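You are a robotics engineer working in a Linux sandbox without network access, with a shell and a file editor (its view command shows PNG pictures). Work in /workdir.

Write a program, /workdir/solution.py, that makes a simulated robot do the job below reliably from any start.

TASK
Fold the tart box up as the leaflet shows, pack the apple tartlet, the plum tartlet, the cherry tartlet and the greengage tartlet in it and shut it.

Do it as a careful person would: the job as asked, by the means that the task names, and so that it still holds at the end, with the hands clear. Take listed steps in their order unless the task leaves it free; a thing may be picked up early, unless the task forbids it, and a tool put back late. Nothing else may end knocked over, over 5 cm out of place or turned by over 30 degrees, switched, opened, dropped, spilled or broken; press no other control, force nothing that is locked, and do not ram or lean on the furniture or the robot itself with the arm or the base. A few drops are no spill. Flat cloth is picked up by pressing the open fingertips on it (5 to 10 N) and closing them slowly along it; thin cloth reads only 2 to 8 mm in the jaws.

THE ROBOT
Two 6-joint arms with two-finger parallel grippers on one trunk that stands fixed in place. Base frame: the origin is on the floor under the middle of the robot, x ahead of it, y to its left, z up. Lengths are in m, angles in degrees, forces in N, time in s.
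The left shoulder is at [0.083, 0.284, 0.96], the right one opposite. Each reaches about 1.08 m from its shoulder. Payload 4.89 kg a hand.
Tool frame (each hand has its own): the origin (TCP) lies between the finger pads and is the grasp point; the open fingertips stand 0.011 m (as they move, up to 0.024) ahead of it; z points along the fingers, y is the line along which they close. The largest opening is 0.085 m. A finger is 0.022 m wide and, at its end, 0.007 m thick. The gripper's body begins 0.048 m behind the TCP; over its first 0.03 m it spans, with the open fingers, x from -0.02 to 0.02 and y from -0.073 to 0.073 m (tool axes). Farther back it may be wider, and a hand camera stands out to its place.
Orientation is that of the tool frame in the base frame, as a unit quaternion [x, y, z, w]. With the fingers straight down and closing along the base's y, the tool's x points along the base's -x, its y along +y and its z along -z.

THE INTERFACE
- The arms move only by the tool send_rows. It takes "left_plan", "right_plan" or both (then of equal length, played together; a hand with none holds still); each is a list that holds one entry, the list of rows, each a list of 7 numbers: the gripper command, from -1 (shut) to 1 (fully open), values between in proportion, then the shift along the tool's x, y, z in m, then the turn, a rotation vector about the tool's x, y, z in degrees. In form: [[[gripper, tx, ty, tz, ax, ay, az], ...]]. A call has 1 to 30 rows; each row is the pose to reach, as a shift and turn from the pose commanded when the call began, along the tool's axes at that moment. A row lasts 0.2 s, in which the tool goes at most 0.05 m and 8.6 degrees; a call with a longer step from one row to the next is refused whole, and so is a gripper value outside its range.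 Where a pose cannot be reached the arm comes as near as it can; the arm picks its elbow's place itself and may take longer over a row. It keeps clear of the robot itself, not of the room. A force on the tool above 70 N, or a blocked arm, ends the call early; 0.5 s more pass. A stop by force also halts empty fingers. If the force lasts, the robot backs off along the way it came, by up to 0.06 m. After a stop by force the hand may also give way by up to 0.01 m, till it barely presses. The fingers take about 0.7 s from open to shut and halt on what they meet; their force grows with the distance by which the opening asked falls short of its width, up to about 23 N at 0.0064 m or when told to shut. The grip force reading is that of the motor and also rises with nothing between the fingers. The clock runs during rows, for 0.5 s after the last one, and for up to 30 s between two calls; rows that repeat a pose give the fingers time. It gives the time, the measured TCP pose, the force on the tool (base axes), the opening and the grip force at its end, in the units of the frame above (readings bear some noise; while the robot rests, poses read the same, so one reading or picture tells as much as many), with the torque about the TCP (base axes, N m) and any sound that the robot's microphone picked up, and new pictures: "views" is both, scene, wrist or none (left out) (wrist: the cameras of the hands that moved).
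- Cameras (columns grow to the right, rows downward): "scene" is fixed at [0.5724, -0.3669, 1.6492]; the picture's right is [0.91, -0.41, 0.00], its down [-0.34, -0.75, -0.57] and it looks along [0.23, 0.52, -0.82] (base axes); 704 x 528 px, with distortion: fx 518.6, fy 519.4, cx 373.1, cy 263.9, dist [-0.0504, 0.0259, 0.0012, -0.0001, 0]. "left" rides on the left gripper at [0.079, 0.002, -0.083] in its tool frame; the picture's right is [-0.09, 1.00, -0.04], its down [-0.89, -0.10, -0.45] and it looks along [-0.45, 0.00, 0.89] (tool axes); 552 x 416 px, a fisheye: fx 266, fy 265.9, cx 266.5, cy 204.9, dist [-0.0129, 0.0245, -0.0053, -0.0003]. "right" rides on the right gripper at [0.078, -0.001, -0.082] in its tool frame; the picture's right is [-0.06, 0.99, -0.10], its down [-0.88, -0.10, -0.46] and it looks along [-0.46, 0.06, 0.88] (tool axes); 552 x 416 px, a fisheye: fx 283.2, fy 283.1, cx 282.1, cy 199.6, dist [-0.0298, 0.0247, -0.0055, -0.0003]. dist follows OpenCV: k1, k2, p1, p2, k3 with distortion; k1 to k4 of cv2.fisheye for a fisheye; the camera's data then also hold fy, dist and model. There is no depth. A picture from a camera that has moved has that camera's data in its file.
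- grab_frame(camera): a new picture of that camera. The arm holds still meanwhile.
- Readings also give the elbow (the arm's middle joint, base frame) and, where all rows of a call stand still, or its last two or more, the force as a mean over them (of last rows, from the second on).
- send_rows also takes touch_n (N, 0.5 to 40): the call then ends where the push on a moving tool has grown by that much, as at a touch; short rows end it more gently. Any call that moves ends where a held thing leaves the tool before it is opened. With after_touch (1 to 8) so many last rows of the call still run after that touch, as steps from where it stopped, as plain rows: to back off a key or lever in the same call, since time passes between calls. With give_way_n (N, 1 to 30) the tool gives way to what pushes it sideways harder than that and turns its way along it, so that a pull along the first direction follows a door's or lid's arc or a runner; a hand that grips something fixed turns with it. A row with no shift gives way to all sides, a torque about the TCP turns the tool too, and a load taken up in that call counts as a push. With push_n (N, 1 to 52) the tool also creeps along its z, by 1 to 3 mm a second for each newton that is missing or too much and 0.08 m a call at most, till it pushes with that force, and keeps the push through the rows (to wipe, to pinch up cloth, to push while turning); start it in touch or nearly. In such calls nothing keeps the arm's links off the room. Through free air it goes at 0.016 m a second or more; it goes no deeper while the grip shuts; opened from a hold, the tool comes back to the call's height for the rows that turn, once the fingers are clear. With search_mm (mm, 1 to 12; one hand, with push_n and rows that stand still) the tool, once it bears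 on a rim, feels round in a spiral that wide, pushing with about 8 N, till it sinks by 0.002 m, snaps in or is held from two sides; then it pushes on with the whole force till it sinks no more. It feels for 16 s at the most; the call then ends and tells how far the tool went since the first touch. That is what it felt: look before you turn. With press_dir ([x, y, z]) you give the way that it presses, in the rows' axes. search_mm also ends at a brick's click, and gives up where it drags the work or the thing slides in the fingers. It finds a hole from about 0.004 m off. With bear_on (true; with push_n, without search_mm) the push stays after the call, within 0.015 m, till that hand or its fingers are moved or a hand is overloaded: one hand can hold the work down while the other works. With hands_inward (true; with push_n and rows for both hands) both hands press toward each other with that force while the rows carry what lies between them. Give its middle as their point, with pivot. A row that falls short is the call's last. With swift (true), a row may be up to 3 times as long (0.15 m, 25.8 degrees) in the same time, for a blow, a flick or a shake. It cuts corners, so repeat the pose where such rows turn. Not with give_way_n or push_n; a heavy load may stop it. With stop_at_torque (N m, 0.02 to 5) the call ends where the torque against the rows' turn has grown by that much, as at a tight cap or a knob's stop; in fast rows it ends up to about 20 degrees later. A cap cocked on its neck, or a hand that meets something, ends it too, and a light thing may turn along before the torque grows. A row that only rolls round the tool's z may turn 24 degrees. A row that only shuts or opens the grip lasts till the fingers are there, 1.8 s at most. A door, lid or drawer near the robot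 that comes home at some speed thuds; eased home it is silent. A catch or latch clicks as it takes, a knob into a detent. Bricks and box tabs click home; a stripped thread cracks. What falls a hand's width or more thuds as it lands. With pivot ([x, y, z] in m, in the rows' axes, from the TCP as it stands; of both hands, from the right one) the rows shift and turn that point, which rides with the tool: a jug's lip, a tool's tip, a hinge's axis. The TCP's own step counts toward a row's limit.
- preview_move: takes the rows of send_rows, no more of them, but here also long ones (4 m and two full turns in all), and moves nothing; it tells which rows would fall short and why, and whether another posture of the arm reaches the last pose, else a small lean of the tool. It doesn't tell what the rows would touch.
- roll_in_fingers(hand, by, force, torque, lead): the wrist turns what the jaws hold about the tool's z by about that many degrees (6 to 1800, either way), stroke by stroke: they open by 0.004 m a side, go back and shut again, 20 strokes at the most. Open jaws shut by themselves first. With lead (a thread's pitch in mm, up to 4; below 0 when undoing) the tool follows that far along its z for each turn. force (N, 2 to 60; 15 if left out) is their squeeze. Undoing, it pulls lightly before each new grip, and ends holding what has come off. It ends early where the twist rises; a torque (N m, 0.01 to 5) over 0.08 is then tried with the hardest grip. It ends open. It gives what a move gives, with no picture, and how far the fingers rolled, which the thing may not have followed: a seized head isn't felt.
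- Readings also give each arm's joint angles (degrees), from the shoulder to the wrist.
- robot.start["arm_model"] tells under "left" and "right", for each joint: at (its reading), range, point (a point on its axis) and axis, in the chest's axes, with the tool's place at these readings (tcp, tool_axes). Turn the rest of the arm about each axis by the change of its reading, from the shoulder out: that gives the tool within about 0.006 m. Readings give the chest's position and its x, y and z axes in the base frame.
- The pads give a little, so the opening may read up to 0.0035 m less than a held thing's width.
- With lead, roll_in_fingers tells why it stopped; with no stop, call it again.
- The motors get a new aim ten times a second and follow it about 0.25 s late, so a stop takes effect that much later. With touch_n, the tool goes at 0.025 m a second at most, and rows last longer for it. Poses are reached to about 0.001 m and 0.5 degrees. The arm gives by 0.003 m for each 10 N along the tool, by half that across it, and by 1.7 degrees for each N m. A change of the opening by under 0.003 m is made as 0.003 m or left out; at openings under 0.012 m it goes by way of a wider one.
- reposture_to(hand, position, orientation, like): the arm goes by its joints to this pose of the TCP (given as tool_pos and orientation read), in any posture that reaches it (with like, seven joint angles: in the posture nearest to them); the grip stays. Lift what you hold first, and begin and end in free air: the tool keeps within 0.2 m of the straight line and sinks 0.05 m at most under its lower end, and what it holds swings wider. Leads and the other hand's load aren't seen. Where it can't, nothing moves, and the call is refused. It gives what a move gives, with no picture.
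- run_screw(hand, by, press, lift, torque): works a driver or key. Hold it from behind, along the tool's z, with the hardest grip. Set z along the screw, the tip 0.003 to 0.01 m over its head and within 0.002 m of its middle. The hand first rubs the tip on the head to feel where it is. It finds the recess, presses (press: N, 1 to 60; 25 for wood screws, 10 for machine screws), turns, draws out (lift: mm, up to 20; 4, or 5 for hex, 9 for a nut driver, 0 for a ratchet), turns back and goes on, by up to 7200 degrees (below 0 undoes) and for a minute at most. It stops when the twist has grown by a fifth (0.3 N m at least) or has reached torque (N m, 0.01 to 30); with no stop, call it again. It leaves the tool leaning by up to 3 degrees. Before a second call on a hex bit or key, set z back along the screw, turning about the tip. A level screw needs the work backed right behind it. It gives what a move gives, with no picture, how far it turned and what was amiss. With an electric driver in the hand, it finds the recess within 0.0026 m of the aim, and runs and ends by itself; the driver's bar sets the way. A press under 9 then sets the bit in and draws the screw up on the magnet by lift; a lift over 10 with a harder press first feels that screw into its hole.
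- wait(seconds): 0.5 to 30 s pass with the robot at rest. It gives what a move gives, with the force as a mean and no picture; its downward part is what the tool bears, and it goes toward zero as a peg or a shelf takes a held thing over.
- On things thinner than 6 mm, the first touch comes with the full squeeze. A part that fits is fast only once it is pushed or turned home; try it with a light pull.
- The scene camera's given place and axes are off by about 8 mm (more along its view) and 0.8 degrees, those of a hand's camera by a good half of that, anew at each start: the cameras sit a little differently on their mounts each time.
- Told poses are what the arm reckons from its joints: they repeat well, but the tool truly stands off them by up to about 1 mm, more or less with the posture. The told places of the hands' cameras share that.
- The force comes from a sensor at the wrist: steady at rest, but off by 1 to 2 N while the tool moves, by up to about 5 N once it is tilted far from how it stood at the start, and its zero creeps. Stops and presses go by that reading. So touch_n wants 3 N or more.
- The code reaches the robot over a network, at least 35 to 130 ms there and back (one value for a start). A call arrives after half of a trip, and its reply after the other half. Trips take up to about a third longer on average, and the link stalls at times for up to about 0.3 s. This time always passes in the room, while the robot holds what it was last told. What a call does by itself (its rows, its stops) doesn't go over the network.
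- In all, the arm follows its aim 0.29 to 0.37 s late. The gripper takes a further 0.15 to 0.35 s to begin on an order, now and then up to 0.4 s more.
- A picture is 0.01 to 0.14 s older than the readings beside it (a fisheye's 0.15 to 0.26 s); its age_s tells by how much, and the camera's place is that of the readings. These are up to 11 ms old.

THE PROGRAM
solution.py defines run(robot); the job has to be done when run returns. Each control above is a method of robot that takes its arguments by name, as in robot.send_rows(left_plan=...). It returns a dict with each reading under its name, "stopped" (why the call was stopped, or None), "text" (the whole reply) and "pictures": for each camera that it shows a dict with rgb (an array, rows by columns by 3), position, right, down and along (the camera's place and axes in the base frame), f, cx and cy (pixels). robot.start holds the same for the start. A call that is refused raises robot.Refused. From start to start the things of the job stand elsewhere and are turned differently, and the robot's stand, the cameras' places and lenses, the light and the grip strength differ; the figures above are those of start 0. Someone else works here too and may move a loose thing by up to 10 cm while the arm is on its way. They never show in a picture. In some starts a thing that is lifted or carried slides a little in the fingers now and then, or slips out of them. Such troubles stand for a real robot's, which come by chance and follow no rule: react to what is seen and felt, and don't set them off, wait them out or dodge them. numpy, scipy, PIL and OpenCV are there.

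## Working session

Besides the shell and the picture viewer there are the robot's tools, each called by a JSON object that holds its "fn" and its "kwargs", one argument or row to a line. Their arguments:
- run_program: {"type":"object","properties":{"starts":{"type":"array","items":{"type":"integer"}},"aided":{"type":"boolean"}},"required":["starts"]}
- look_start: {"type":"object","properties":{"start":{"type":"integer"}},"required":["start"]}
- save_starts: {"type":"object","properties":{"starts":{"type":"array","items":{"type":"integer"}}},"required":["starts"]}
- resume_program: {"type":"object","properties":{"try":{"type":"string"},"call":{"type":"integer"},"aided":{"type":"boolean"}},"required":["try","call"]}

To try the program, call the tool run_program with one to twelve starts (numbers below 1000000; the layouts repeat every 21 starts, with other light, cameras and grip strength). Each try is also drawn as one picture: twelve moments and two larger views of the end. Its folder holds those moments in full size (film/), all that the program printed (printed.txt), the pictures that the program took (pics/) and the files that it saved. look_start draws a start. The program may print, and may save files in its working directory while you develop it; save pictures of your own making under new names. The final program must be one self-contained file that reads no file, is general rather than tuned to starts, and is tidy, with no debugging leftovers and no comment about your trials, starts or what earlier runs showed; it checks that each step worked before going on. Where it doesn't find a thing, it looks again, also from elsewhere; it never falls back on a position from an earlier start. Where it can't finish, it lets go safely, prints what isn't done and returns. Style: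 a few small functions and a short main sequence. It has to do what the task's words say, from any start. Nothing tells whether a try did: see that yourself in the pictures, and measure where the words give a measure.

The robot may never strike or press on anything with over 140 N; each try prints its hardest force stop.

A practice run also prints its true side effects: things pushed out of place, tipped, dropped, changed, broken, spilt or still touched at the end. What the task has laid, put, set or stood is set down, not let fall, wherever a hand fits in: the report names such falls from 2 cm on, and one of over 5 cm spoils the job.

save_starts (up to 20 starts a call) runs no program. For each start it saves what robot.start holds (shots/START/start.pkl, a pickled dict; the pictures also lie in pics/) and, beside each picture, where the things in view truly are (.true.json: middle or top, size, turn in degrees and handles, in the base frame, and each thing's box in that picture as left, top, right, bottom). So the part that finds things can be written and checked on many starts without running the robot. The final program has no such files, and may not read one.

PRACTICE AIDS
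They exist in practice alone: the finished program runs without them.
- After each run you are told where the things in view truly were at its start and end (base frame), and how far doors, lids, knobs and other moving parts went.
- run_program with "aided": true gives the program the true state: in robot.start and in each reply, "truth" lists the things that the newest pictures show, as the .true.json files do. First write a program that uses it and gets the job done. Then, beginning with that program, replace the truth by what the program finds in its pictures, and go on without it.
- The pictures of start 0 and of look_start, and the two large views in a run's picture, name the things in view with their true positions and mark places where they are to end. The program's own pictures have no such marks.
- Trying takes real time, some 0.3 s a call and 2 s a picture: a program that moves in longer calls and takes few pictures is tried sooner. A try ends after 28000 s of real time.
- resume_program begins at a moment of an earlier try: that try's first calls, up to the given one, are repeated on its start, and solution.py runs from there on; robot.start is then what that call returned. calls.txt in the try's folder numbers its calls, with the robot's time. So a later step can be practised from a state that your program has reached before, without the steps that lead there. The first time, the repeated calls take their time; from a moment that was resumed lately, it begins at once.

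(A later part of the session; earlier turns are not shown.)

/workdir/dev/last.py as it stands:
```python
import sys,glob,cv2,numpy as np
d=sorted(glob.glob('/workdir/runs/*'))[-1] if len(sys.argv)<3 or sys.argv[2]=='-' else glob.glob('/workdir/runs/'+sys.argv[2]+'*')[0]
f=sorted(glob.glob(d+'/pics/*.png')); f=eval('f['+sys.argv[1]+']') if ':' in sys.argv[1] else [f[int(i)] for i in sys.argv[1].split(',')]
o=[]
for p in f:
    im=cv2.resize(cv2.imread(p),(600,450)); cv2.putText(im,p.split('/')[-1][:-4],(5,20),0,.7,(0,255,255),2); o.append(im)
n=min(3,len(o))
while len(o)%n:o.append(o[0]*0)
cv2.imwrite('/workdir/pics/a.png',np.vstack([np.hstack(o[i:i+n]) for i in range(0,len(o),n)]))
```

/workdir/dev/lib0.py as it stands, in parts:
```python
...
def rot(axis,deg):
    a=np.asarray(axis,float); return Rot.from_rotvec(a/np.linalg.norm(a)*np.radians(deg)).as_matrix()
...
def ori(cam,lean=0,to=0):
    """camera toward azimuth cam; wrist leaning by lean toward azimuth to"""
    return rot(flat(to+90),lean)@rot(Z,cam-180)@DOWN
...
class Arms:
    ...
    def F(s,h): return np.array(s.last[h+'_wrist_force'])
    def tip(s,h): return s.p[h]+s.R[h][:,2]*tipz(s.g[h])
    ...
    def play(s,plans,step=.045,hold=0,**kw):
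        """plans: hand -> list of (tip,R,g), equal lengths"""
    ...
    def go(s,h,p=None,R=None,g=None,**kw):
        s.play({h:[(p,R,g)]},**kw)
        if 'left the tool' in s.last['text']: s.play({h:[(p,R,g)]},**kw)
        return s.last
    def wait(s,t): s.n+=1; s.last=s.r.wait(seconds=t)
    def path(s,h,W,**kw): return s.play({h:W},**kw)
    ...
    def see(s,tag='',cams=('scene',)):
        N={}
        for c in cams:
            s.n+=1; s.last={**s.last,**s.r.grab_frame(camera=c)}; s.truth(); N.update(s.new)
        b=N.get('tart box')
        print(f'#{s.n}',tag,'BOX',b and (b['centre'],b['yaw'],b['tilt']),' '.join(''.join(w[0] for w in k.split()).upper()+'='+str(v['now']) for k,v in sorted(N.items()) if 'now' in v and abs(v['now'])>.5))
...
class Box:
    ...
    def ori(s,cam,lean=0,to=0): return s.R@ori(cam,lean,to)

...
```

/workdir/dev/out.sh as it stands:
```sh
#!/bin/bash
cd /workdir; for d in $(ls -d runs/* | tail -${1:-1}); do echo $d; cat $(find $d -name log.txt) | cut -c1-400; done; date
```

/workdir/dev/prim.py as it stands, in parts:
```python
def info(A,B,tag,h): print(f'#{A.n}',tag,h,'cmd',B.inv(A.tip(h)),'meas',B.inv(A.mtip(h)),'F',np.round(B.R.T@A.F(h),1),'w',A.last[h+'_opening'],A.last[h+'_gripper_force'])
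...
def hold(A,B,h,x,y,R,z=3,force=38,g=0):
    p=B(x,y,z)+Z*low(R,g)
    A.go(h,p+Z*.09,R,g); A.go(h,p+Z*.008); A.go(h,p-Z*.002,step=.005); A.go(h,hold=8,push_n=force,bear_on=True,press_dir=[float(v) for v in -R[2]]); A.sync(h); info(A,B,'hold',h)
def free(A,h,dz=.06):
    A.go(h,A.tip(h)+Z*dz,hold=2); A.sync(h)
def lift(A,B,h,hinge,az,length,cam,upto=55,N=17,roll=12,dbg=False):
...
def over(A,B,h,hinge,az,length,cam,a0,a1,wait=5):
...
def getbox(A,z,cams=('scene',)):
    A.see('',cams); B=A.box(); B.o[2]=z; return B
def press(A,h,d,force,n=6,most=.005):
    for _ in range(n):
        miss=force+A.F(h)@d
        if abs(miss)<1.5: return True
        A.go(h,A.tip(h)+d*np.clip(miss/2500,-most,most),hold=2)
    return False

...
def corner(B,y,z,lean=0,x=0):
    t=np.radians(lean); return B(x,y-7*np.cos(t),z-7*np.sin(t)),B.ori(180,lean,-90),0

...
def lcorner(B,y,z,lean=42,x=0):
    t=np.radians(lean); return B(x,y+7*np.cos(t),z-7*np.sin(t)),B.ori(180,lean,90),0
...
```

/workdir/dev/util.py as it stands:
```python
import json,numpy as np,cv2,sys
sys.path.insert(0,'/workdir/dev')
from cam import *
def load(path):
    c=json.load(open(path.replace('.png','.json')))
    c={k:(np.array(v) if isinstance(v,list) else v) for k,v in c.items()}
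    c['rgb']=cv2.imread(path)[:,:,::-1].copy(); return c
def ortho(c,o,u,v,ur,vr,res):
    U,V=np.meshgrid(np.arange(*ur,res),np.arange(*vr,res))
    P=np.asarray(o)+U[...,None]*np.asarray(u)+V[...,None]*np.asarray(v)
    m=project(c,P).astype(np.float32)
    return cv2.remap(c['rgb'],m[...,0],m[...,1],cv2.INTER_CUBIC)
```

```bash
cd /workdir && dev/out.sh && python3 dev/last.py "-6:"
```

```text
runs/027_start20
#2  BOX ([0.736, 0.062, 0.738], -5.0, 0) FW=90.5 IW=120.0 LBE=84.4 LFE=90.0 LS=87.7 RBE=81.4 RFE=90.0 RS=87.7 WT=59.4
#4 r right cmd [  0.  -82.6  59.6] meas [ -0.7 -81.   59.9] F [1.3 0.4 0.7] w 0.0 50.1
#4 l left cmd [  1.2 -72.8   7.1] meas [  0.2 -75.1   5.5] F [0.7 0.9 0.5] w 0.0 55.4
#9 r right cmd [  0.  -82.6  53.1] meas [  0.1 -80.8  54.8] F [0.7 2.8 3.4] w 0.0 51.0
#9 l left cmd [  1.2 -72.8   7.1] meas [  0.2 -75.2   5.6] F [ 0.8 -0.3  0.2] w 0.0 55.4
#10  BOX ([0.735, 0.048, 0.739], -5.0, 0) FW=89.5 IW=114.5 LBE=84.2 LFE=89.5 LS=87.5 RBE=81.2 RFE=89.5 RS=87.5 WT=48.8
#12 r right cmd [  0.  -82.6  50.4] meas [  0.3 -80.9  54.4] F [2.  3.5 7. ] w 0.0 49.8
#12 l left cmd [  1.2 -72.8   7.1] meas [  0.2 -75.3   5.7] F [ 1.2 -0.5  1. ] w 0.0 55.4
#13  BOX ([0.735, 0.048, 0.739], -5.0, 0) BW=-0.8 FW=89.5 IW=114.2 LBE=84.2 LFE=89.5 LS=87.5 RBE=81.2 RFE=89.5 RS=87.5 WT=49.0
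#18 r right cmd [  0.  -82.6  43.7] meas [  0.6 -79.5  51. ] F [ 0.2  4.4 12.8] w 0.0 50.7
#18 l left cmd [  1.2 -72.8   7.1] meas [  0.1 -75.6   5.9] F [ 1.3 -1.1  1.4] w 0.0 55.1
#19  BOX ([0.734, 0.047, 0.74], -5.0, 1) BW=-1.5 FW=89.1 IW=109.0 LBE=84.2 LFE=89.5 LS=87.7 RBE=81.2 RFE=89.5 RS=87.7 WT=54.1
#24 r right cmd [  0.  -82.6  29.3] meas [  0.9 -78.   41.1] F [ 0.4  5.6 20.7] w 0.0 50.3
#24 l left cmd [  1.2 -72.8   7.1] meas [  0.2 -75.9   7.1] F [ 2.2 -0.8  2.3] w 0.0 54.9
#25  BOX ([0.735, 0.046, 0.743], -5.0, 3) BW=-2.3 FW=88.9 IW=106.8 LBE=84.2 LFE=89.4 LS=87.8 RBE=81.2 RFE=89.4 RS=87.8 WT=55.2
#27  BOX ([0.735, 0.042, 0.738], -6.0, 0) FW=88.4 IW=106.1 LBE=84.1 LFE=89.4 LS=87.7 RBE=81.1 RFE=89.5 RS=87.7 WT=47.7
#31  BOX ([0.735, 0.042, 0.739], -6.0, 0) FW=51.7 IW=69.7 LBE=84.1 LFE=82.6 LS=78.7 RBE=81.1 RFE=82.0 RS=79.1 WT=29.0
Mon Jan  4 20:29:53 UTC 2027
```

View /workdir/pics/a.png

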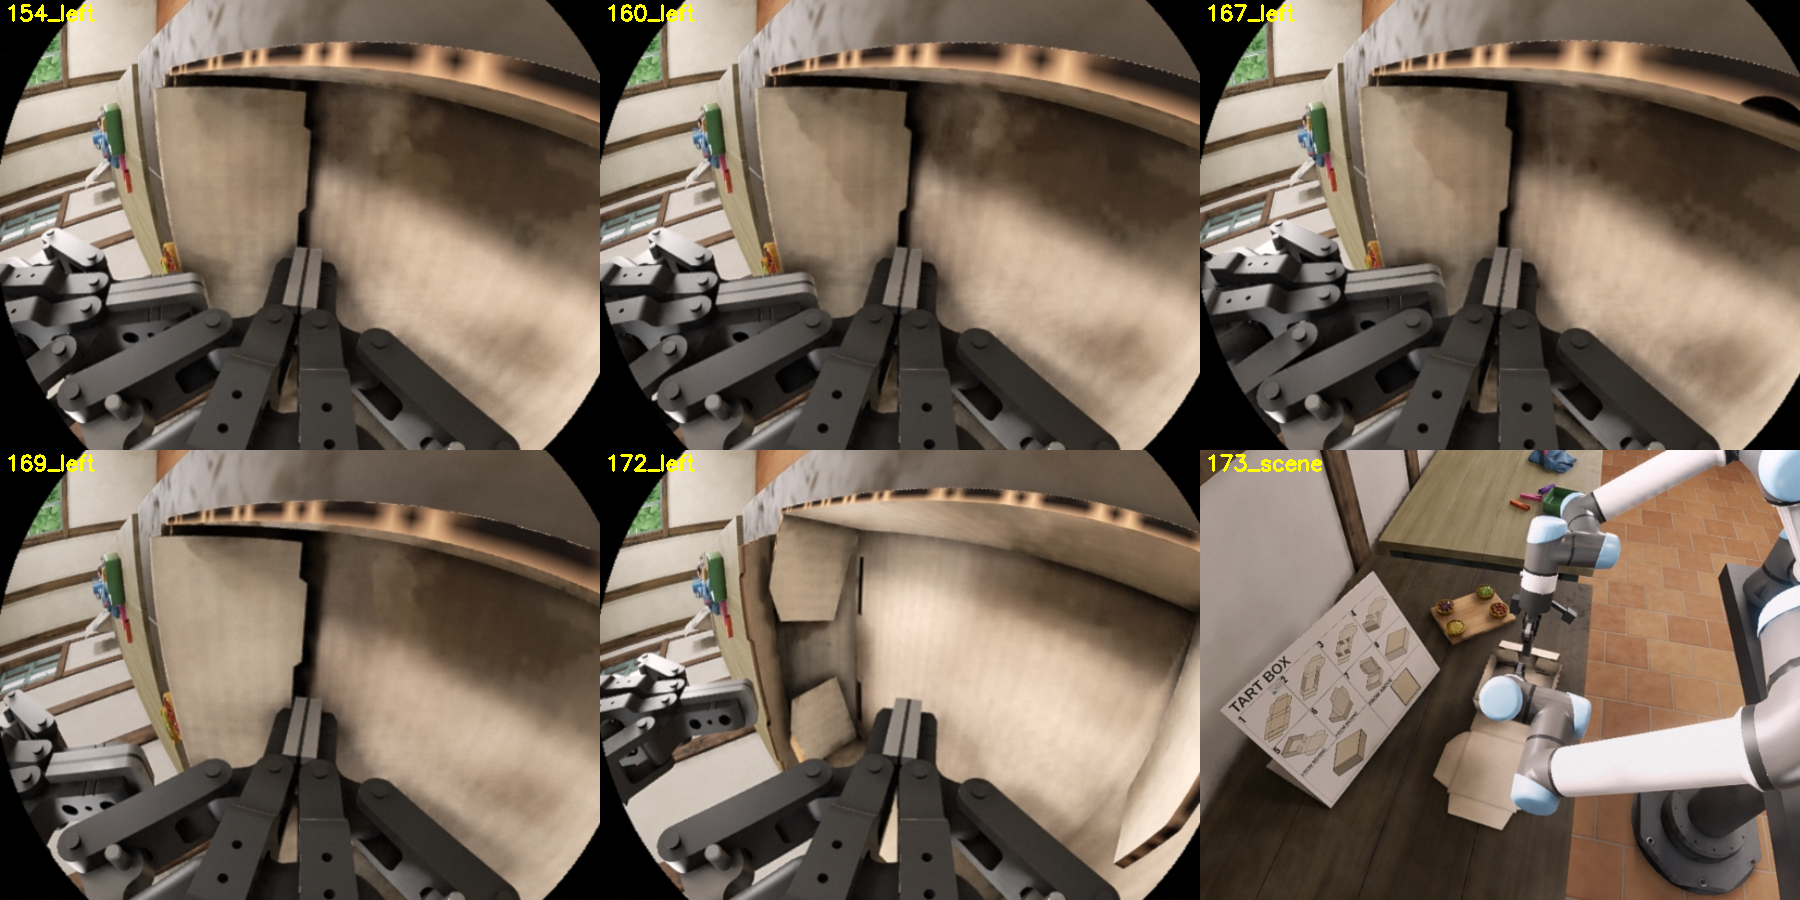

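```bash
cd /workdir && cat > dev/e11.py <<'E'
def run(robot):
    A=Arms(robot); z=.737; B=getbox(A,z,('scene',L)); h=Rr
    A.go(L,A.tip(L)+B.R@[0,-.002,-.002],hold=2); info(A,B,'l',L)
    press(A,L,-Z,20); info(A,B,'l',L); A.see('',(L,))
    A.path(h,[corner(B,-100,45,42),corner(B,-100,75,30),corner(B,-76,75,20)])
    A.go(h,*corner(B,-76,62,20),hold=2); info(A,B,'r',h); info(A,B,'l',L); A.see('',(L,))
    for f in(4,8,14,22):
        press(A,h,-Z,f,most=.003); info(A,B,'r',h); info(A,B,'l',L); A.see('',(L,))
    A.go(h,A.tip(h)+Z*.05); A.see('',(L,))
    A.go(L,A.tip(L)+Z*.012)
    A.go(L,*lcorner(B,-30,30)); A.wait(3); A.see('',(L,'scene'))
E
cat dev/lib0.py dev/prim.py dev/e11.py > solution.py
```

```text
(no output)
```

{"fn": "resume_program", "kwargs": {
  "try": "026_start20",
  "call": 110,
  "aided": true
}}

```text
start 20: the program ran to its end; ended at 231 s after 30 calls; force stops 0; side effects: none; picture: runs/028_start20/film.png
truly, at the start (base frame, m): tart box middle [0.731, 0.065, 0.738], turned -4.0 degrees; apple tartlet middle [0.937, -0.122, 0.759], turned -64.0 degrees; tart box inside top [0.731, 0.067, 0.74], turned -4.0 degrees; plum tartlet middle [0.986, -0.196, 0.759], turned -150.0 degrees; cherry tartlet middle [0.833, -0.217, 0.759], turned 175.0 degrees; greengage tartlet middle [0.887, -0.286, 0.759], turned -118.0 degrees; tart box left back ear middle [0.634, 0.181, 0.738], turned to 0.0 degrees (shut 90.0, open 0.0); tart box left side middle [0.627, 0.072, 0.738], turned to -0.0 degrees (shut 90.0, open 0.0); tart box left lid wing middle [0.651, 0.289, 0.738], turned to 0.0 degrees (shut 90.0, open 0.0); tart box left front ear middle [0.619, -0.038, 0.738], turned to -0.0 degrees (shut 90.0, open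 0.0); tart box back wall middle [0.738, 0.175, 0.738], turned to -0.0 degrees (shut 90.0, open 0.0); tart box lid middle [0.745, 0.279, 0.738], turned to 0.0 degrees (shut 90.0, open 0.0); tart box front wall middle [0.724, -0.044, 0.738], turned to -0.0 degrees (shut 90.0, open 0.0); pastry board middle [0.908, -0.204, 0.743], turned 130.0 degrees; tart box inner wall middle [0.72, -0.102, 0.738], turned to 0.0 degrees (shut 90.0, open 0.0); tart box wall top middle [0.722, -0.073, 0.738], turned to -0.0 degrees (shut 90.0, open 0.0)
truly, at the end (base frame, m): tart box middle [0.734, 0.037, 0.739], turned -5.0 degrees; apple tartlet middle [0.937, -0.122, 0.759], turned -64.0 degrees; tart box inside top [0.734, 0.039, 0.74], turned -5.0 degrees; plum tartlet middle [0.986, -0.196, 0.759], turned -150.0 degrees; cherry tartlet middle [0.833, -0.217, 0.759], turned 175.0 degrees; greengage tartlet middle [0.887, -0.286, 0.759], turned -118.0 degrees; tart box inner wall middle [0.726, -0.055, 0.796], turned to 70.5 degrees (shut 90.0, open 0.0); tart box left side middle [0.65, 0.044, 0.764], turned to 78.7 degrees (shut 90.0, open 0.0); tart box right side middle [0.817, 0.03, 0.764], turned to 79.1 degrees (shut 90.0, open 0.0); tart box wall top middle [0.724, -0.078, 0.782], turned to 33.9 degrees (shut 90.0, open 0.0); tart box left back ear middle [0.685, 0.125, 0.769], turned to 84.2 degrees (shut 90.0, open 0.0); tart box right back ear middle [0.797, 0.117, 0.769], turned to 81.2 degrees (shut 90.0, open 0.0); tart box front wall middle [0.725, -0.062, 0.759], turned to 51.7 degrees (shut 90.0, open 0.0); tart box right front ear middle [0.782, -0.052, 0.769], turned to 82.0 degrees (shut 90.0, open 0.0); tart box left front ear middle [0.672, -0.042, 0.769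], turned to 82.6 degrees (shut 90.0, open 0.0); tart box back wall middle [0.743, 0.147, 0.738], turned to -0.0 degrees (shut 90.0, open 0.0)
truly, parts that move: tart box left back ear turns from 90 (shut) to 0 (open) degrees: 0 at the start, 0 to 84.4 on the way, 84.2 at the end; tart box left side turns from 90 (shut) to 0 (open) degrees: -0 at the start, -0 to 88 on the way, 78.7 at the end; tart box left lid wing turns from 90 (shut) to 0 (open) degrees: 0 at the start, 0 to 0 on the way, 0 at the end; tart box left front ear turns from 90 (shut) to 0 (open) degrees: -0 at the start, -0 to 90 on the way, 82.6 at the end; tart box back wall turns from 90 (shut) to 0 (open) degrees: -0 at the start, -0 to -0 on the way, -0 at the end; tart box lid turns from 90 (shut) to 0 (open) degrees: 0 at the start, 0 to 0 on the way, 0 at the end; tart box front wall turns from 90 (shut) to 0 (open) degrees: -0 at the start, -0 to 90.5 on the way, 51.7 at the end; tart box inner wall turns from 90 (shut) to 0 (open) degrees: 0 at the start, 0 to 120.1 on the way, 70.5 at the end
```

```bash
cd /workdir && dev/out.sh && python3 dev/last.py "-9:"
```

```text
runs/028_start20
#2  BOX ([0.736, 0.062, 0.738], -5.0, 0) FW=90.5 IW=119.9 LBE=84.4 LFE=90.0 LS=87.7 RBE=81.4 RS=87.7 WT=59.5
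#3 l left cmd [  1.2 -74.7   4.9] meas [  1.  -73.3   5.7] F [0.6 8.7 3.6] w 0.0 55.4
#5 l left cmd [  1.2 -74.7  -2.8] meas [  1.1 -73.5   5.3] F [-4.8 10.  20.1] w 0.0 55.1
#6  BOX ([0.736, 0.062, 0.738], -5.0, 0) FW=90.5 IW=119.1 LBE=84.4 LFE=90.0 LS=87.9 RBE=81.4 RS=87.9 WT=60.4
#8 r right cmd [  0.  -82.6  59.6] meas [ -0.2 -81.4  60.3] F [1.4 0.8 0.2] w 0.0 50.5
#8 l left cmd [  1.2 -74.7  -2.8] meas [  1.3 -73.6   5.3] F [-4.5  9.8 20.3] w 0.0 55.0
#9  BOX ([0.736, 0.062, 0.738], -5.0, 0) FW=90.5 IW=119.1 LBE=84.4 LFE=90.0 LS=87.9 RBE=81.4 RS=87.9 WT=60.4
#13 r right cmd [  0.  -82.6  54.5] meas [ -0.  -81.4  56.1] F [-0.4 -0.5  4.5] w 0.0 50.1
#13 l left cmd [  1.2 -74.7  -2.8] meas [  1.4 -73.7   5.3] F [-3.6  9.4 19.3] w 0.0 55.1
#14  BOX ([0.737, 0.061, 0.738], -5.0, 0) FW=90.5 IW=119.1 LBE=84.4 LFE=90.0 LS=88.0 RBE=81.4 RS=88.0 WT=60.4
#16 r right cmd [  0.  -82.6  52.2] meas [  0.  -81.4  56. ] F [ 1.4 -0.2  7.6] w 0.0 60.9
#16 l left cmd [  1.2 -74.7  -2.8] meas [  1.4 -73.9   5.3] F [-3.2  9.1 19.6] w 0.0 54.8
#17  BOX ([0.737, 0.061, 0.738], -5.0, 0) FW=90.5 IW=119.1 LBE=84.4 LFE=90.0 LS=88.0 RBE=81.4 RS=88.0 WT=60.4
#19 r right cmd [  0.  -82.6  48.9] meas [  0.1 -81.4  55.8] F [-0.4 -0.8 13.9] w 0.0 60.9
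#19 l left cmd [  1.2 -74.7  -2.8] meas [  1.7 -74.    5.3] F [-2.6  9.  19.1] w 0.0 55.5
#20  BOX ([0.737, 0.061, 0.738], -5.0, 0) FW=90.5 IW=118.9 LBE=84.4 LFE=90.0 LS=88.0 RBE=81.4 RS=88.0 WT=60.6
#22 r right cmd [  0.  -82.6  44.8] meas [  0.2 -81.5  55.8] F [-2.6 -1.4 21.6] w 0.0 61.0
#22 l left cmd [  1.2 -74.7  -2.8] meas [  1.8 -74.1   5.3] F [-1.7  8.6 18.5] w 0.0 54.9
#23  BOX ([0.737, 0.061, 0.738], -5.0, 0) FW=90.5 IW=118.5 LBE=84.4 LFE=90.0 LS=88.0 RBE=81.4 RS=88.0 WT=61.1
#25  BOX ([0.737, 0.061, 0.738], -5.0, 0) FW=90.5 IW=118.5 LBE=84.4 LFE=90.0 LS=88.0 RBE=81.4 RS=88.0 WT=61.0
#30  BOX ([0.734, 0.037, 0.739], -5.0, 0) FW=51.7 IW=70.5 LBE=84.2 LFE=82.6 LS=78.7 RBE=81.2 RFE=82.0 RS=79.1 WT=33.9
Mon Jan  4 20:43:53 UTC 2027
```

View /workdir/pics/a.png

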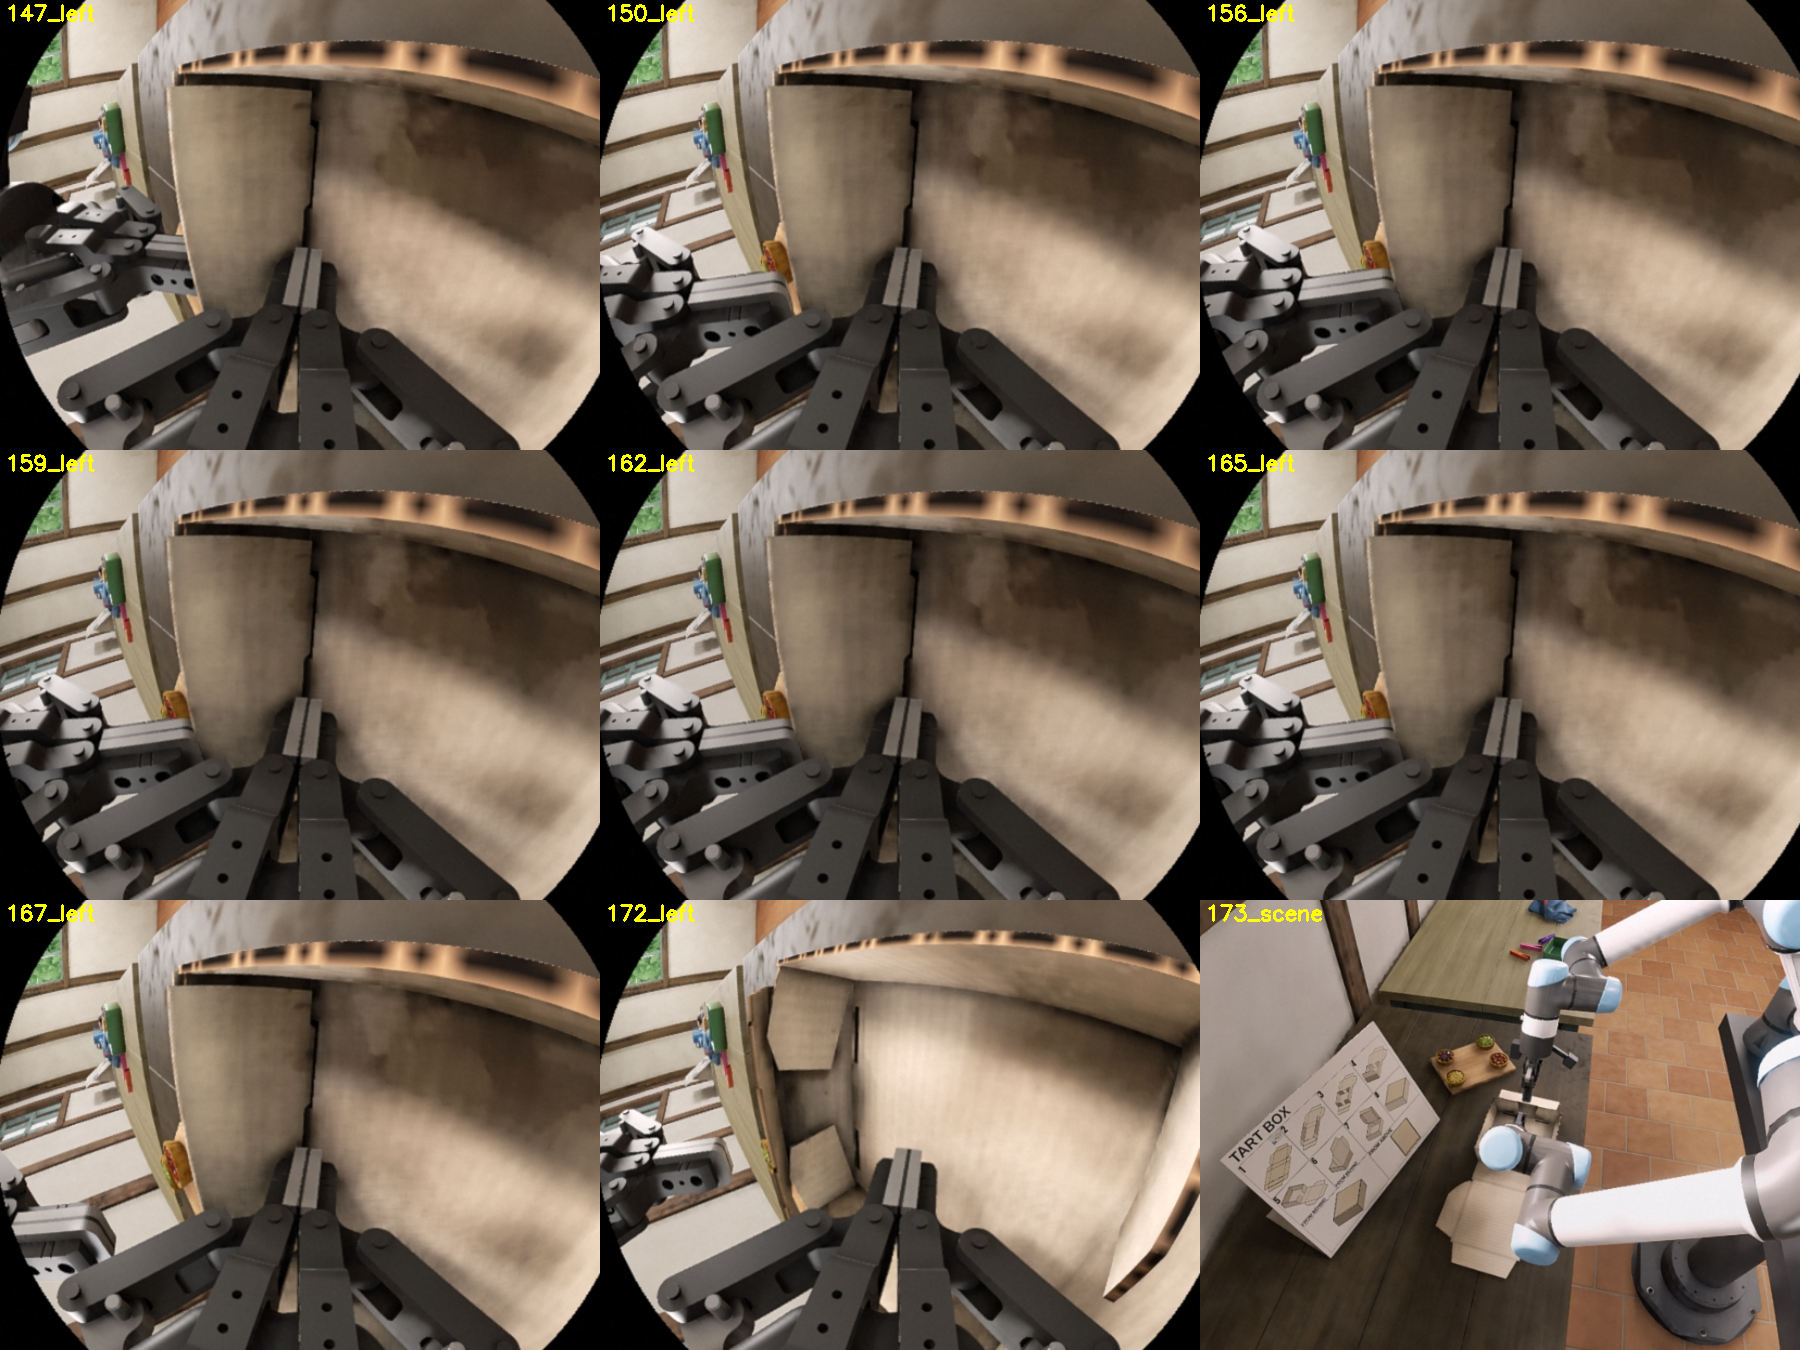

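```bash
cd /workdir && cat > dev/e11.py <<'E'
def run(robot):
    A=Arms(robot); z=.737; B=getbox(A,z,('scene',L)); h=Rr
    A.go(L,A.tip(L)+B.R@[0,-.001,-.002],hold=2); info(A,B,'l',L)
    press(A,L,-Z,20); info(A,B,'l',L)
    A.path(h,[corner(B,-100,45,42),corner(B,-100,75,30),corner(B,-73,75,10)])
    A.go(h,*corner(B,-73,60,10),hold=2); info(A,B,'r',h); info(A,B,'l',L)
    for f in(20,32,44,56):
        press(A,h,-Z,f,most=.004); info(A,B,'r',h); info(A,B,'l',L); A.see('',(L,))
    A.wait(3); A.see('',(L,))
    A.go(h,A.tip(h)+Z*.06); A.see('',(L,))
    A.go(L,A.tip(L)+Z*.012)
    A.go(L,*lcorner(B,-30,30)); A.wait(3); A.see('',(L,'scene'))
E
cat dev/lib0.py dev/prim.py dev/e11.py > solution.py
```

```text
(no output)
```

{"fn": "resume_program", "kwargs": {
  "try": "026_start20",
  "call": 110,
  "aided": true
}}

```text
start 20: the program ran to its end; ended at 240 s after 35 calls; force stops 0; side effects: none; picture: runs/029_start20/film.png
truly, at the start (base frame, m): tart box middle [0.731, 0.065, 0.738], turned -4.0 degrees; apple tartlet middle [0.937, -0.122, 0.759], turned -64.0 degrees; tart box inside top [0.731, 0.067, 0.74], turned -4.0 degrees; plum tartlet middle [0.986, -0.196, 0.759], turned -150.0 degrees; cherry tartlet middle [0.833, -0.217, 0.759], turned 175.0 degrees; greengage tartlet middle [0.887, -0.286, 0.759], turned -118.0 degrees; tart box left back ear middle [0.634, 0.181, 0.738], turned to 0.0 degrees (shut 90.0, open 0.0); tart box left side middle [0.627, 0.072, 0.738], turned to -0.0 degrees (shut 90.0, open 0.0); tart box left lid wing middle [0.651, 0.289, 0.738], turned to 0.0 degrees (shut 90.0, open 0.0); tart box left front ear middle [0.619, -0.038, 0.738], turned to -0.0 degrees (shut 90.0, open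 0.0); tart box back wall middle [0.738, 0.175, 0.738], turned to -0.0 degrees (shut 90.0, open 0.0); tart box lid middle [0.745, 0.279, 0.738], turned to 0.0 degrees (shut 90.0, open 0.0); tart box front wall middle [0.724, -0.044, 0.738], turned to -0.0 degrees (shut 90.0, open 0.0); pastry board middle [0.908, -0.204, 0.743], turned 130.0 degrees; tart box inner wall middle [0.72, -0.102, 0.738], turned to 0.0 degrees (shut 90.0, open 0.0); tart box wall top middle [0.722, -0.073, 0.738], turned to -0.0 degrees (shut 90.0, open 0.0)
truly, at the end (base frame, m): tart box middle [0.736, 0.058, 0.739], turned -5.0 degrees; apple tartlet middle [0.937, -0.122, 0.759], turned -64.0 degrees; tart box inside top [0.736, 0.059, 0.74], turned -5.0 degrees; plum tartlet middle [0.986, -0.196, 0.759], turned -150.0 degrees; cherry tartlet middle [0.833, -0.217, 0.759], turned 175.0 degrees; greengage tartlet middle [0.887, -0.286, 0.759], turned -118.0 degrees; tart box wall top middle [0.729, -0.023, 0.79], turned to 87.2 degrees (shut 90.0, open 0.0); tart box inner wall middle [0.729, -0.019, 0.765], turned to 92.0 degrees (shut 90.0, open 0.0); tart box front wall middle [0.729, -0.026, 0.764], turned to 89.4 degrees (shut 90.0, open 0.0); tart box left side middle [0.657, 0.064, 0.764], turned to 89.2 degrees (shut 90.0, open 0.0); tart box right side middle [0.815, 0.051, 0.764], turned to 89.2 degrees (shut 90.0, open 0.0); tart box left front ear middle [0.679, -0.019, 0.764], turned to 89.6 degrees (shut 90.0, open 0.0); tart box left back ear middle [0.692, 0.145, 0.764], turned to 84.3 degrees (shut 90.0, open 0.0); tart box right back ear middle [0.794, 0.138, 0.764], turned to 81.3 degrees (shut 90.0, open 0.0); tart box back wall middle [0.745, 0.167, 0.739],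 turned to -0.0 degrees (shut 90.0, open 0.0); tart box lid middle [0.754, 0.271, 0.738], turned to 0.0 degrees (shut 90.0, open 0.0)
truly, parts that move: tart box left back ear turns from 90 (shut) to 0 (open) degrees: 0 at the start, 0 to 84.4 on the way, 84.3 at the end; tart box left side turns from 90 (shut) to 0 (open) degrees: -0 at the start, -0 to 89.2 on the way, 89.2 at the end; tart box left lid wing turns from 90 (shut) to 0 (open) degrees: 0 at the start, 0 to 0 on the way, 0 at the end; tart box left front ear turns from 90 (shut) to 0 (open) degrees: -0 at the start, -0 to 90 on the way, 89.6 at the end; tart box back wall turns from 90 (shut) to 0 (open) degrees: -0 at the start, -0 to -0 on the way, -0 at the end; tart box lid turns from 90 (shut) to 0 (open) degrees: 0 at the start, 0 to 0 on the way, 0 at the end; tart box front wall turns from 90 (shut) to 0 (open) degrees: -0 at the start, -0 to 90.5 on the way, 89.4 at the end; tart box inner wall turns from 90 (shut) to 0 (open) degrees: 0 at the start, 0 to 120.1 on the way, 92 at the end
```

```bash
cd /workdir && dev/out.sh && python3 dev/last.py "-6:"
```

```text
runs/029_start20
#2  BOX ([0.736, 0.062, 0.738], -5.0, 0) FW=90.5 IW=120.0 LBE=84.4 LFE=90.0 LS=87.7 RBE=81.4 RS=87.7 WT=59.4
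#3 l left cmd [  1.2 -73.7   4.9] meas [  0.8 -73.1   5.6] F [1.2 7.  3.4] w 0.0 55.4
#5 l left cmd [  1.2 -73.7  -2.7] meas [  0.8 -73.1   5.3] F [-3.4  7.5 20.2] w 0.0 55.1
#7 r right cmd [ -0.  -79.9  58.8] meas [ -0.2 -78.3  61.9] F [ 0.5 -1.5  5.6] w 0.0 50.7
#7 l left cmd [  1.2 -73.7  -2.7] meas [  0.8 -73.2   5.3] F [-2.2  7.7 19.5] w 0.0 55.2
#12 r right cmd [ -0.  -79.9  46. ] meas [  0.5 -79.5  56.4] F [-2.6 -7.1 20.5] w 0.0 61.2
#12 l left cmd [  1.2 -73.7  -2.7] meas [  0.9 -73.1   5.4] F [-1.1  9.3 17.8] w 0.0 54.1
#13  BOX ([0.736, 0.062, 0.738], -5.0, 0) FW=90.5 IW=118.9 LBE=84.4 LFE=90.0 LS=88.0 RBE=81.4 RS=88.0 WT=60.2
#16 r right cmd [ -0.  -79.9  39. ] meas [  0.8 -79.2  55.4] F [-6.3 -6.8 31.3] w 0.0 60.9
#16 l left cmd [  1.2 -73.7  -2.7] meas [  1.1 -73.2   5.5] F [ 0.3  9.4 16.5] w 0.0 54.4
#17  BOX ([0.736, 0.062, 0.738], -5.0, 0) FW=90.3 IW=107.3 LBE=84.4 LFE=89.8 LS=88.4 RBE=81.4 RS=88.4 WT=72.4
   > ['heard: click, click']
#20 r right cmd [ -0.  -79.9  31.1] meas [  0.8 -78.8  54.4] F [-7.6 -8.2 44.8] w 0.0 60.9
#20 l left cmd [  1.2 -73.7  -2.7] meas [  1.1 -73.1   5.6] F [ 1.4  8.9 15.9] w 0.0 54.6
#21  BOX ([0.737, 0.062, 0.738], -5.0, 0) FW=90.4 IW=100.2 LBE=84.4 LFE=89.9 LS=88.8 RBE=81.4 RS=88.8 WT=79.8
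#25 r right cmd [ -0.  -79.9  24.4] meas [  0.9 -78.4  53.8] F [-11.4 -10.7  56. ] w 0.0 60.8
#25 l left cmd [  1.2 -73.7  -2.7] meas [  1.3 -73.2   5.6] F [ 2.9  9.1 15. ] w 0.0 54.8
#26  BOX ([0.737, 0.062, 0.738], -5.0, 0) FW=90.5 IW=93.2 LBE=84.4 LFE=90.0 LS=89.1 RBE=81.4 RS=89.1 WT=87.3
#28  BOX ([0.737, 0.062, 0.738], -5.0, 0) FW=90.5 IW=91.6 LBE=84.4 LFE=90.0 LS=89.2 RBE=81.4 RS=89.2 WT=88.9
#30  BOX ([0.737, 0.062, 0.738], -5.0, 0) FW=89.5 IW=91.7 LBE=84.4 LFE=89.6 LS=89.2 RBE=81.4 RS=89.2 WT=88.7
#35  BOX ([0.736, 0.058, 0.739], -5.0, 0) FW=89.4 IW=92.0 LBE=84.3 LFE=89.6 LS=89.2 RBE=81.3 RS=89.2 WT=87.2
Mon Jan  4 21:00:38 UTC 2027
```

```bash
cd /workdir && ls pics | head -50; python3 - <<'E'
import sys,glob; sys.path.insert(0,'dev')
from util import *
f=sorted(glob.glob('runs/029*/pics/*scene.png'))[-1]
im=cv2.imread(f); s=704/600
src=np.float32([[1221-1200,706-900+900-0],[1372-1200,571],[1438-1200,668],[1331-1200,806]]); src[:,1]-=450; src*=s
M=cv2.getPerspectiveTransform(src,np.float32([[0,0],[1400,0],[1400,1000],[0,1000]]))
cv2.imwrite('pics/a.png',cv2.warpPerspective(im,M,(1400,1000),flags=cv2.INTER_CUBIC))
E
```

```text
a.png
b.png
m0.png
m12.png
m18.png
m6.png
```

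View /workdir/pics/a.png

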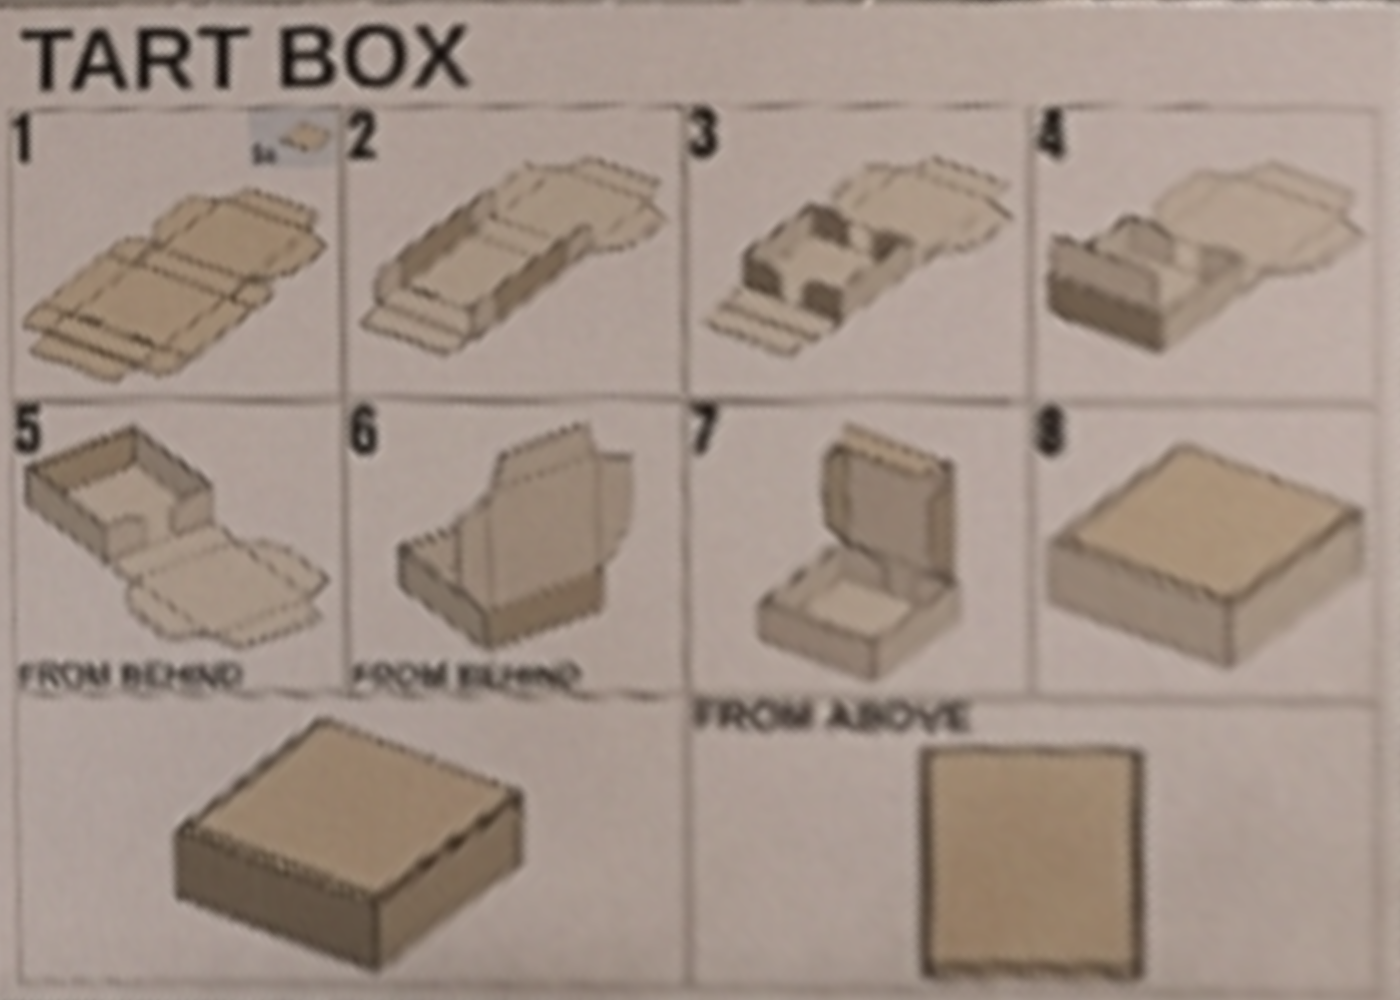

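```bash
cd /workdir && tail -1 runs/029_start20/calls.txt && cat > dev/e12.py <<'E'
def run(robot):
    A=Arms(robot); z=.737
    A.go(L,A.tip(L)+Z*.1); A.go(L,A.tip(L)+[0,.3,.03],ori(90)); B=getbox(A,z,('scene',L))
    hold(A,B,Rr,0,170,B.ori(180,30,-90))
    for sx in(1,-1):
        az=0 if sx>0 else 180
        lift(A,B,L,(74.6*sx,240),az,43,90)
        over(A,B,L,(74.6*sx,240),az,43,90,15,150); A.see('rel',(L,))
    lift(A,B,L,(0,293),90,44,180)
    over(A,B,L,(0,293),90,44,180,15,155); A.see('rel',(L,'scene'))
    free(A,Rr,.1); A.see()
E
cat dev/lib0.py dev/prim.py dev/e12.py > solution.py
```

```text
145 239.6 s grab_frame
```

{"fn": "resume_program", "kwargs": {
  "try": "029_start20",
  "call": 145,
  "aided": true
}}

```text
start 20: the program ran to its end; ended at 339 s after 52 calls; force stops 0; side effects: none; picture: runs/030_start20/film.png
truly, at the start (base frame, m): tart box middle [0.731, 0.065, 0.738], turned -4.0 degrees; apple tartlet middle [0.937, -0.122, 0.759], turned -64.0 degrees; tart box inside top [0.731, 0.067, 0.74], turned -4.0 degrees; plum tartlet middle [0.986, -0.196, 0.759], turned -150.0 degrees; cherry tartlet middle [0.833, -0.217, 0.759], turned 175.0 degrees; greengage tartlet middle [0.887, -0.286, 0.759], turned -118.0 degrees; tart box left back ear middle [0.634, 0.181, 0.738], turned to 0.0 degrees (shut 90.0, open 0.0); tart box left side middle [0.627, 0.072, 0.738], turned to -0.0 degrees (shut 90.0, open 0.0); tart box left lid wing middle [0.651, 0.289, 0.738], turned to 0.0 degrees (shut 90.0, open 0.0); tart box left front ear middle [0.619, -0.038, 0.738], turned to -0.0 degrees (shut 90.0, open 0.0); tart box back wall middle [0.738, 0.175, 0.738], turned to -0.0 degrees (shut 90.0, open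 0.0); tart box lid middle [0.745, 0.279, 0.738], turned to 0.0 degrees (shut 90.0, open 0.0); tart box front wall middle [0.724, -0.044, 0.738], turned to -0.0 degrees (shut 90.0, open 0.0); pastry board middle [0.908, -0.204, 0.743], turned 130.0 degrees; tart box inner wall middle [0.72, -0.102, 0.738], turned to 0.0 degrees (shut 90.0, open 0.0); tart box wall top middle [0.722, -0.073, 0.738], turned to -0.0 degrees (shut 90.0, open 0.0)
truly, at the end (base frame, m): tart box middle [0.737, 0.058, 0.739], turned -5.0 degrees; apple tartlet middle [0.937, -0.122, 0.759], turned -64.0 degrees; tart box inside top [0.737, 0.06, 0.74], turned -5.0 degrees; plum tartlet middle [0.986, -0.196, 0.759], turned -150.0 degrees; cherry tartlet middle [0.833, -0.217, 0.759], turned 175.0 degrees; greengage tartlet middle [0.887, -0.286, 0.759], turned -118.0 degrees; tart box lid flap middle [0.762, 0.35, 0.76], turned to 88.3 degrees (shut 90.0, open 0.0); tart box back wall middle [0.746, 0.167, 0.739], turned to -0.1 degrees (shut 90.0, open 0.0); tart box lid middle [0.755, 0.271, 0.738], turned to 0.0 degrees (shut 90.0, open 0.0); tart box left back ear middle [0.693, 0.146, 0.764], turned to 84.3 degrees (shut 90.0, open 0.0); tart box right back ear middle [0.795, 0.138, 0.764], turned to 81.3 degrees (shut 90.0, open 0.0); tart box left lid wing middle [0.679, 0.281, 0.758], turned to 84.0 degrees (shut 90.0, open 0.0); tart box right lid wing middle [0.832, 0.268, 0.758], turned to 84.5 degrees (shut 90.0, open 0.0); tart box left side middle [0.658, 0.065, 0.764], turned to 89.1 degrees (shut 90.0, open 0.0); tart box right side middle [0.816, 0.051, 0.764], turned to 89.1 degrees (shut 90.0, open 0.0); tart box wall top middle [0.73, -0.023, 0.79], turned to 87.2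 degrees (shut 90.0, open 0.0)
truly, parts that move: tart box left back ear turns from 90 (shut) to 0 (open) degrees: 0 at the start, 0 to 84.4 on the way, 84.3 at the end; tart box left side turns from 90 (shut) to 0 (open) degrees: -0 at the start, -0 to 89.2 on the way, 89.1 at the end; tart box left lid wing turns from 90 (shut) to 0 (open) degrees: 0 at the start, 0 to 143.6 on the way, 84 at the end; tart box left front ear turns from 90 (shut) to 0 (open) degrees: -0 at the start, -0 to 90 on the way, 89.6 at the end; tart box back wall turns from 90 (shut) to 0 (open) degrees: -0 at the start, -0.1 to -0 on the way, -0.1 at the end; tart box lid turns from 90 (shut) to 0 (open) degrees: 0 at the start, 0 to 0.1 on the way, 0 at the end; tart box front wall turns from 90 (shut) to 0 (open) degrees: -0 at the start, -0 to 90.5 on the way, 89.4 at the end; tart box inner wall turns from 90 (shut) to 0 (open) degrees: 0 at the start, 0 to 120.1 on the way, 92 at the end
```

```bash
cd /workdir && dev/out.sh && python3 dev/last.py "-6:"
```

```text
runs/030_start20
#4  BOX ([0.736, 0.058, 0.739], -5.0, 0) FW=89.4 IW=92.0 LBE=84.3 LFE=89.6 LS=89.2 RBE=81.3 RS=89.2 WT=87.2
#8 hold right cmd [ -0.1 169.7   3.5] meas [ -0.1 169.7   3.5] F [-9.2 -7.1 38.5] w 0.0 50.3
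#13 edge left cmd [115.1 240.   -1. ] meas [121.3 239.7   0.9] F [19.  -0.2 -0.1] w 0.0 54.7
#14 lifted left cmd [ 99.3 239.7  29.7] meas [103.5 239.9  33.5] F [10.6  0.6  6.7] w 0.0 55.1
#19 over left cmd [ 52.  240.   20.3] meas [ 52.4 240.2  21.6] F [ 0.4 -0.2  3.5] w 0.0 55.5
#21 rel BOX ([0.736, 0.058, 0.739], -5.0, 0) IW=92.0 LBE=84.3 LS=89.2 RBE=81.3 RLW=84.5 RS=89.2 WT=87.2
#27 edge left cmd [-115.1  240.    -1. ] meas [-121.8  239.8   -0.3] F [-19.6   2.3   8.8] w 0.0 55.2
#28 lifted left cmd [-99.5 239.8  28. ] meas [-103.9  240.3   31.9] F [-15.1   3.   11.6] w 0.0 54.7
#33 over left cmd [-52.  240.   20.3] meas [-51.8 240.   21.8] F [-1.9  0.6  3.3] w 0.0 55.5
#35 rel BOX ([0.736, 0.058, 0.739], -5.0, 0) IW=92.0 LBE=84.3 LLW=84.0 LS=89.2 RBE=81.3 RLW=84.5 RS=89.2 WT=87.2
#41 edge left cmd [  0.  332.3  -1. ] meas [ -0.  340.   -0.2] F [-2.1 18.9  2.1] w 0.0 55.2
#42 lifted left cmd [ -0.  316.7  28.1] meas [ -0.2 321.7  33.5] F [-5.3 11.7 10.1] w 0.0 54.9
#47 over left cmd [  0.  268.   18.1] meas [  0.  268.8  18.6] F [-0.4  0.9  2.3] w 0.0 55.4
#50 rel BOX ([0.737, 0.058, 0.739], -5.0, 0) IW=92.0 LBE=84.3 LLW=84.0 LS=89.1 LF=88.3 RBE=81.3 RLW=84.5 RS=89.1
#52  BOX ([0.737, 0.058, 0.739], -5.0, 0) LBE=84.3 LLW=84.0 LS=89.1 LF=88.3 RBE=81.3 RLW=84.5 RS=89.1 WT=87.2
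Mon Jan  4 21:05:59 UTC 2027
```

```bash
cd /workdir && tail -1 runs/030_start20/calls.txt && cat >> dev/prim.py <<'E'
def ev(a): return np.array([np.cos(np.radians(a)),np.sin(np.radians(a))])
def onlid(B,bw,lid,s,x=0,off=0):
    a=bw+lid; e=np.interp(a,[60,180],[30,60])
    d=abs(np.cos(np.radians(a-e)))*7+1.5+off
    return B(x,*(np.array([84,1.5])+51*ev(bw)+s*ev(a)+d*ev(a-90))),B.ori(180,90-e,90),0
def tilted(B,t,z=22):
    Rt=rot(B.R@X,t); o=B(0,-85.5,0); return o+Rt@(B(0,-80.5,z)-o),Rt@B.ori(180),0
def pinch_front(A,B):
    A.go(Rr,B(0,-80.5,90),B.ori(180),.035); A.go(Rr,B(0,-80.5,22)); A.go(Rr,g=0,hold=4); info(A,B,'pinch',Rr)
E
cat > dev/e13.py <<'E'
def run(robot):
    A=Arms(robot); z=.737; B=getbox(A,z)
    pinch_front(A,B)
    p,R,g=onlid(B,20,0,140,off=5); A.go(L,B(0,380,130),R,0); A.go(L,p+B.R@Y*.08)
    A.path(Rr,[tilted(B,t) for t in(5,10,15,18)],hold=2); A.see('tilt')
    A.go(L,p)
    A.play({L:[onlid(B,a,0,140,off=3) for a in(24,28,32,36,40)],Rr:[tilted(B,t) for t in(14,10,6,3,0)]},hold=2); info(A,B,'l',L); info(A,B,'r',Rr); A.see('under')
    A.path(L,[onlid(B,a,0,135) for a in range(45,91,5)],hold=2); info(A,B,'l',L); info(A,B,'r',Rr); A.see('up')
    A.path(L,[onlid(B,88,a,125) for a in range(5,26,5)],hold=2); info(A,B,'l',L); info(A,B,'r',Rr); A.see('',('scene',Rr))
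    A.go(Rr,g=.035,hold=3); A.go(Rr,B(0,-80.5,70)); A.path(Rr,[corner(B,-125,75,42),corner(B,-115,30,42),corner(B,-86,30,42)]); A.see('',('scene',Rr))
    for k in((35,45),(55,65),(72,),(78,),(84,),(90,),(92,)):
        A.path(L,[onlid(B,88,a,125) for a in k],step=.008,hold=2); info(A,B,'l',L); info(A,B,'r',Rr); A.see('',('scene',Rr))
        if np.linalg.norm(A.F(L))>25: break
    A.go(L,A.tip(L)+Z*.08); A.go(Rr,*corner(B,-150,70,42)); A.wait(4); A.see('',('scene',Rr,L))
E
cat dev/lib0.py dev/prim.py dev/e13.py > solution.py
```

```text
197 338.8 s grab_frame
```

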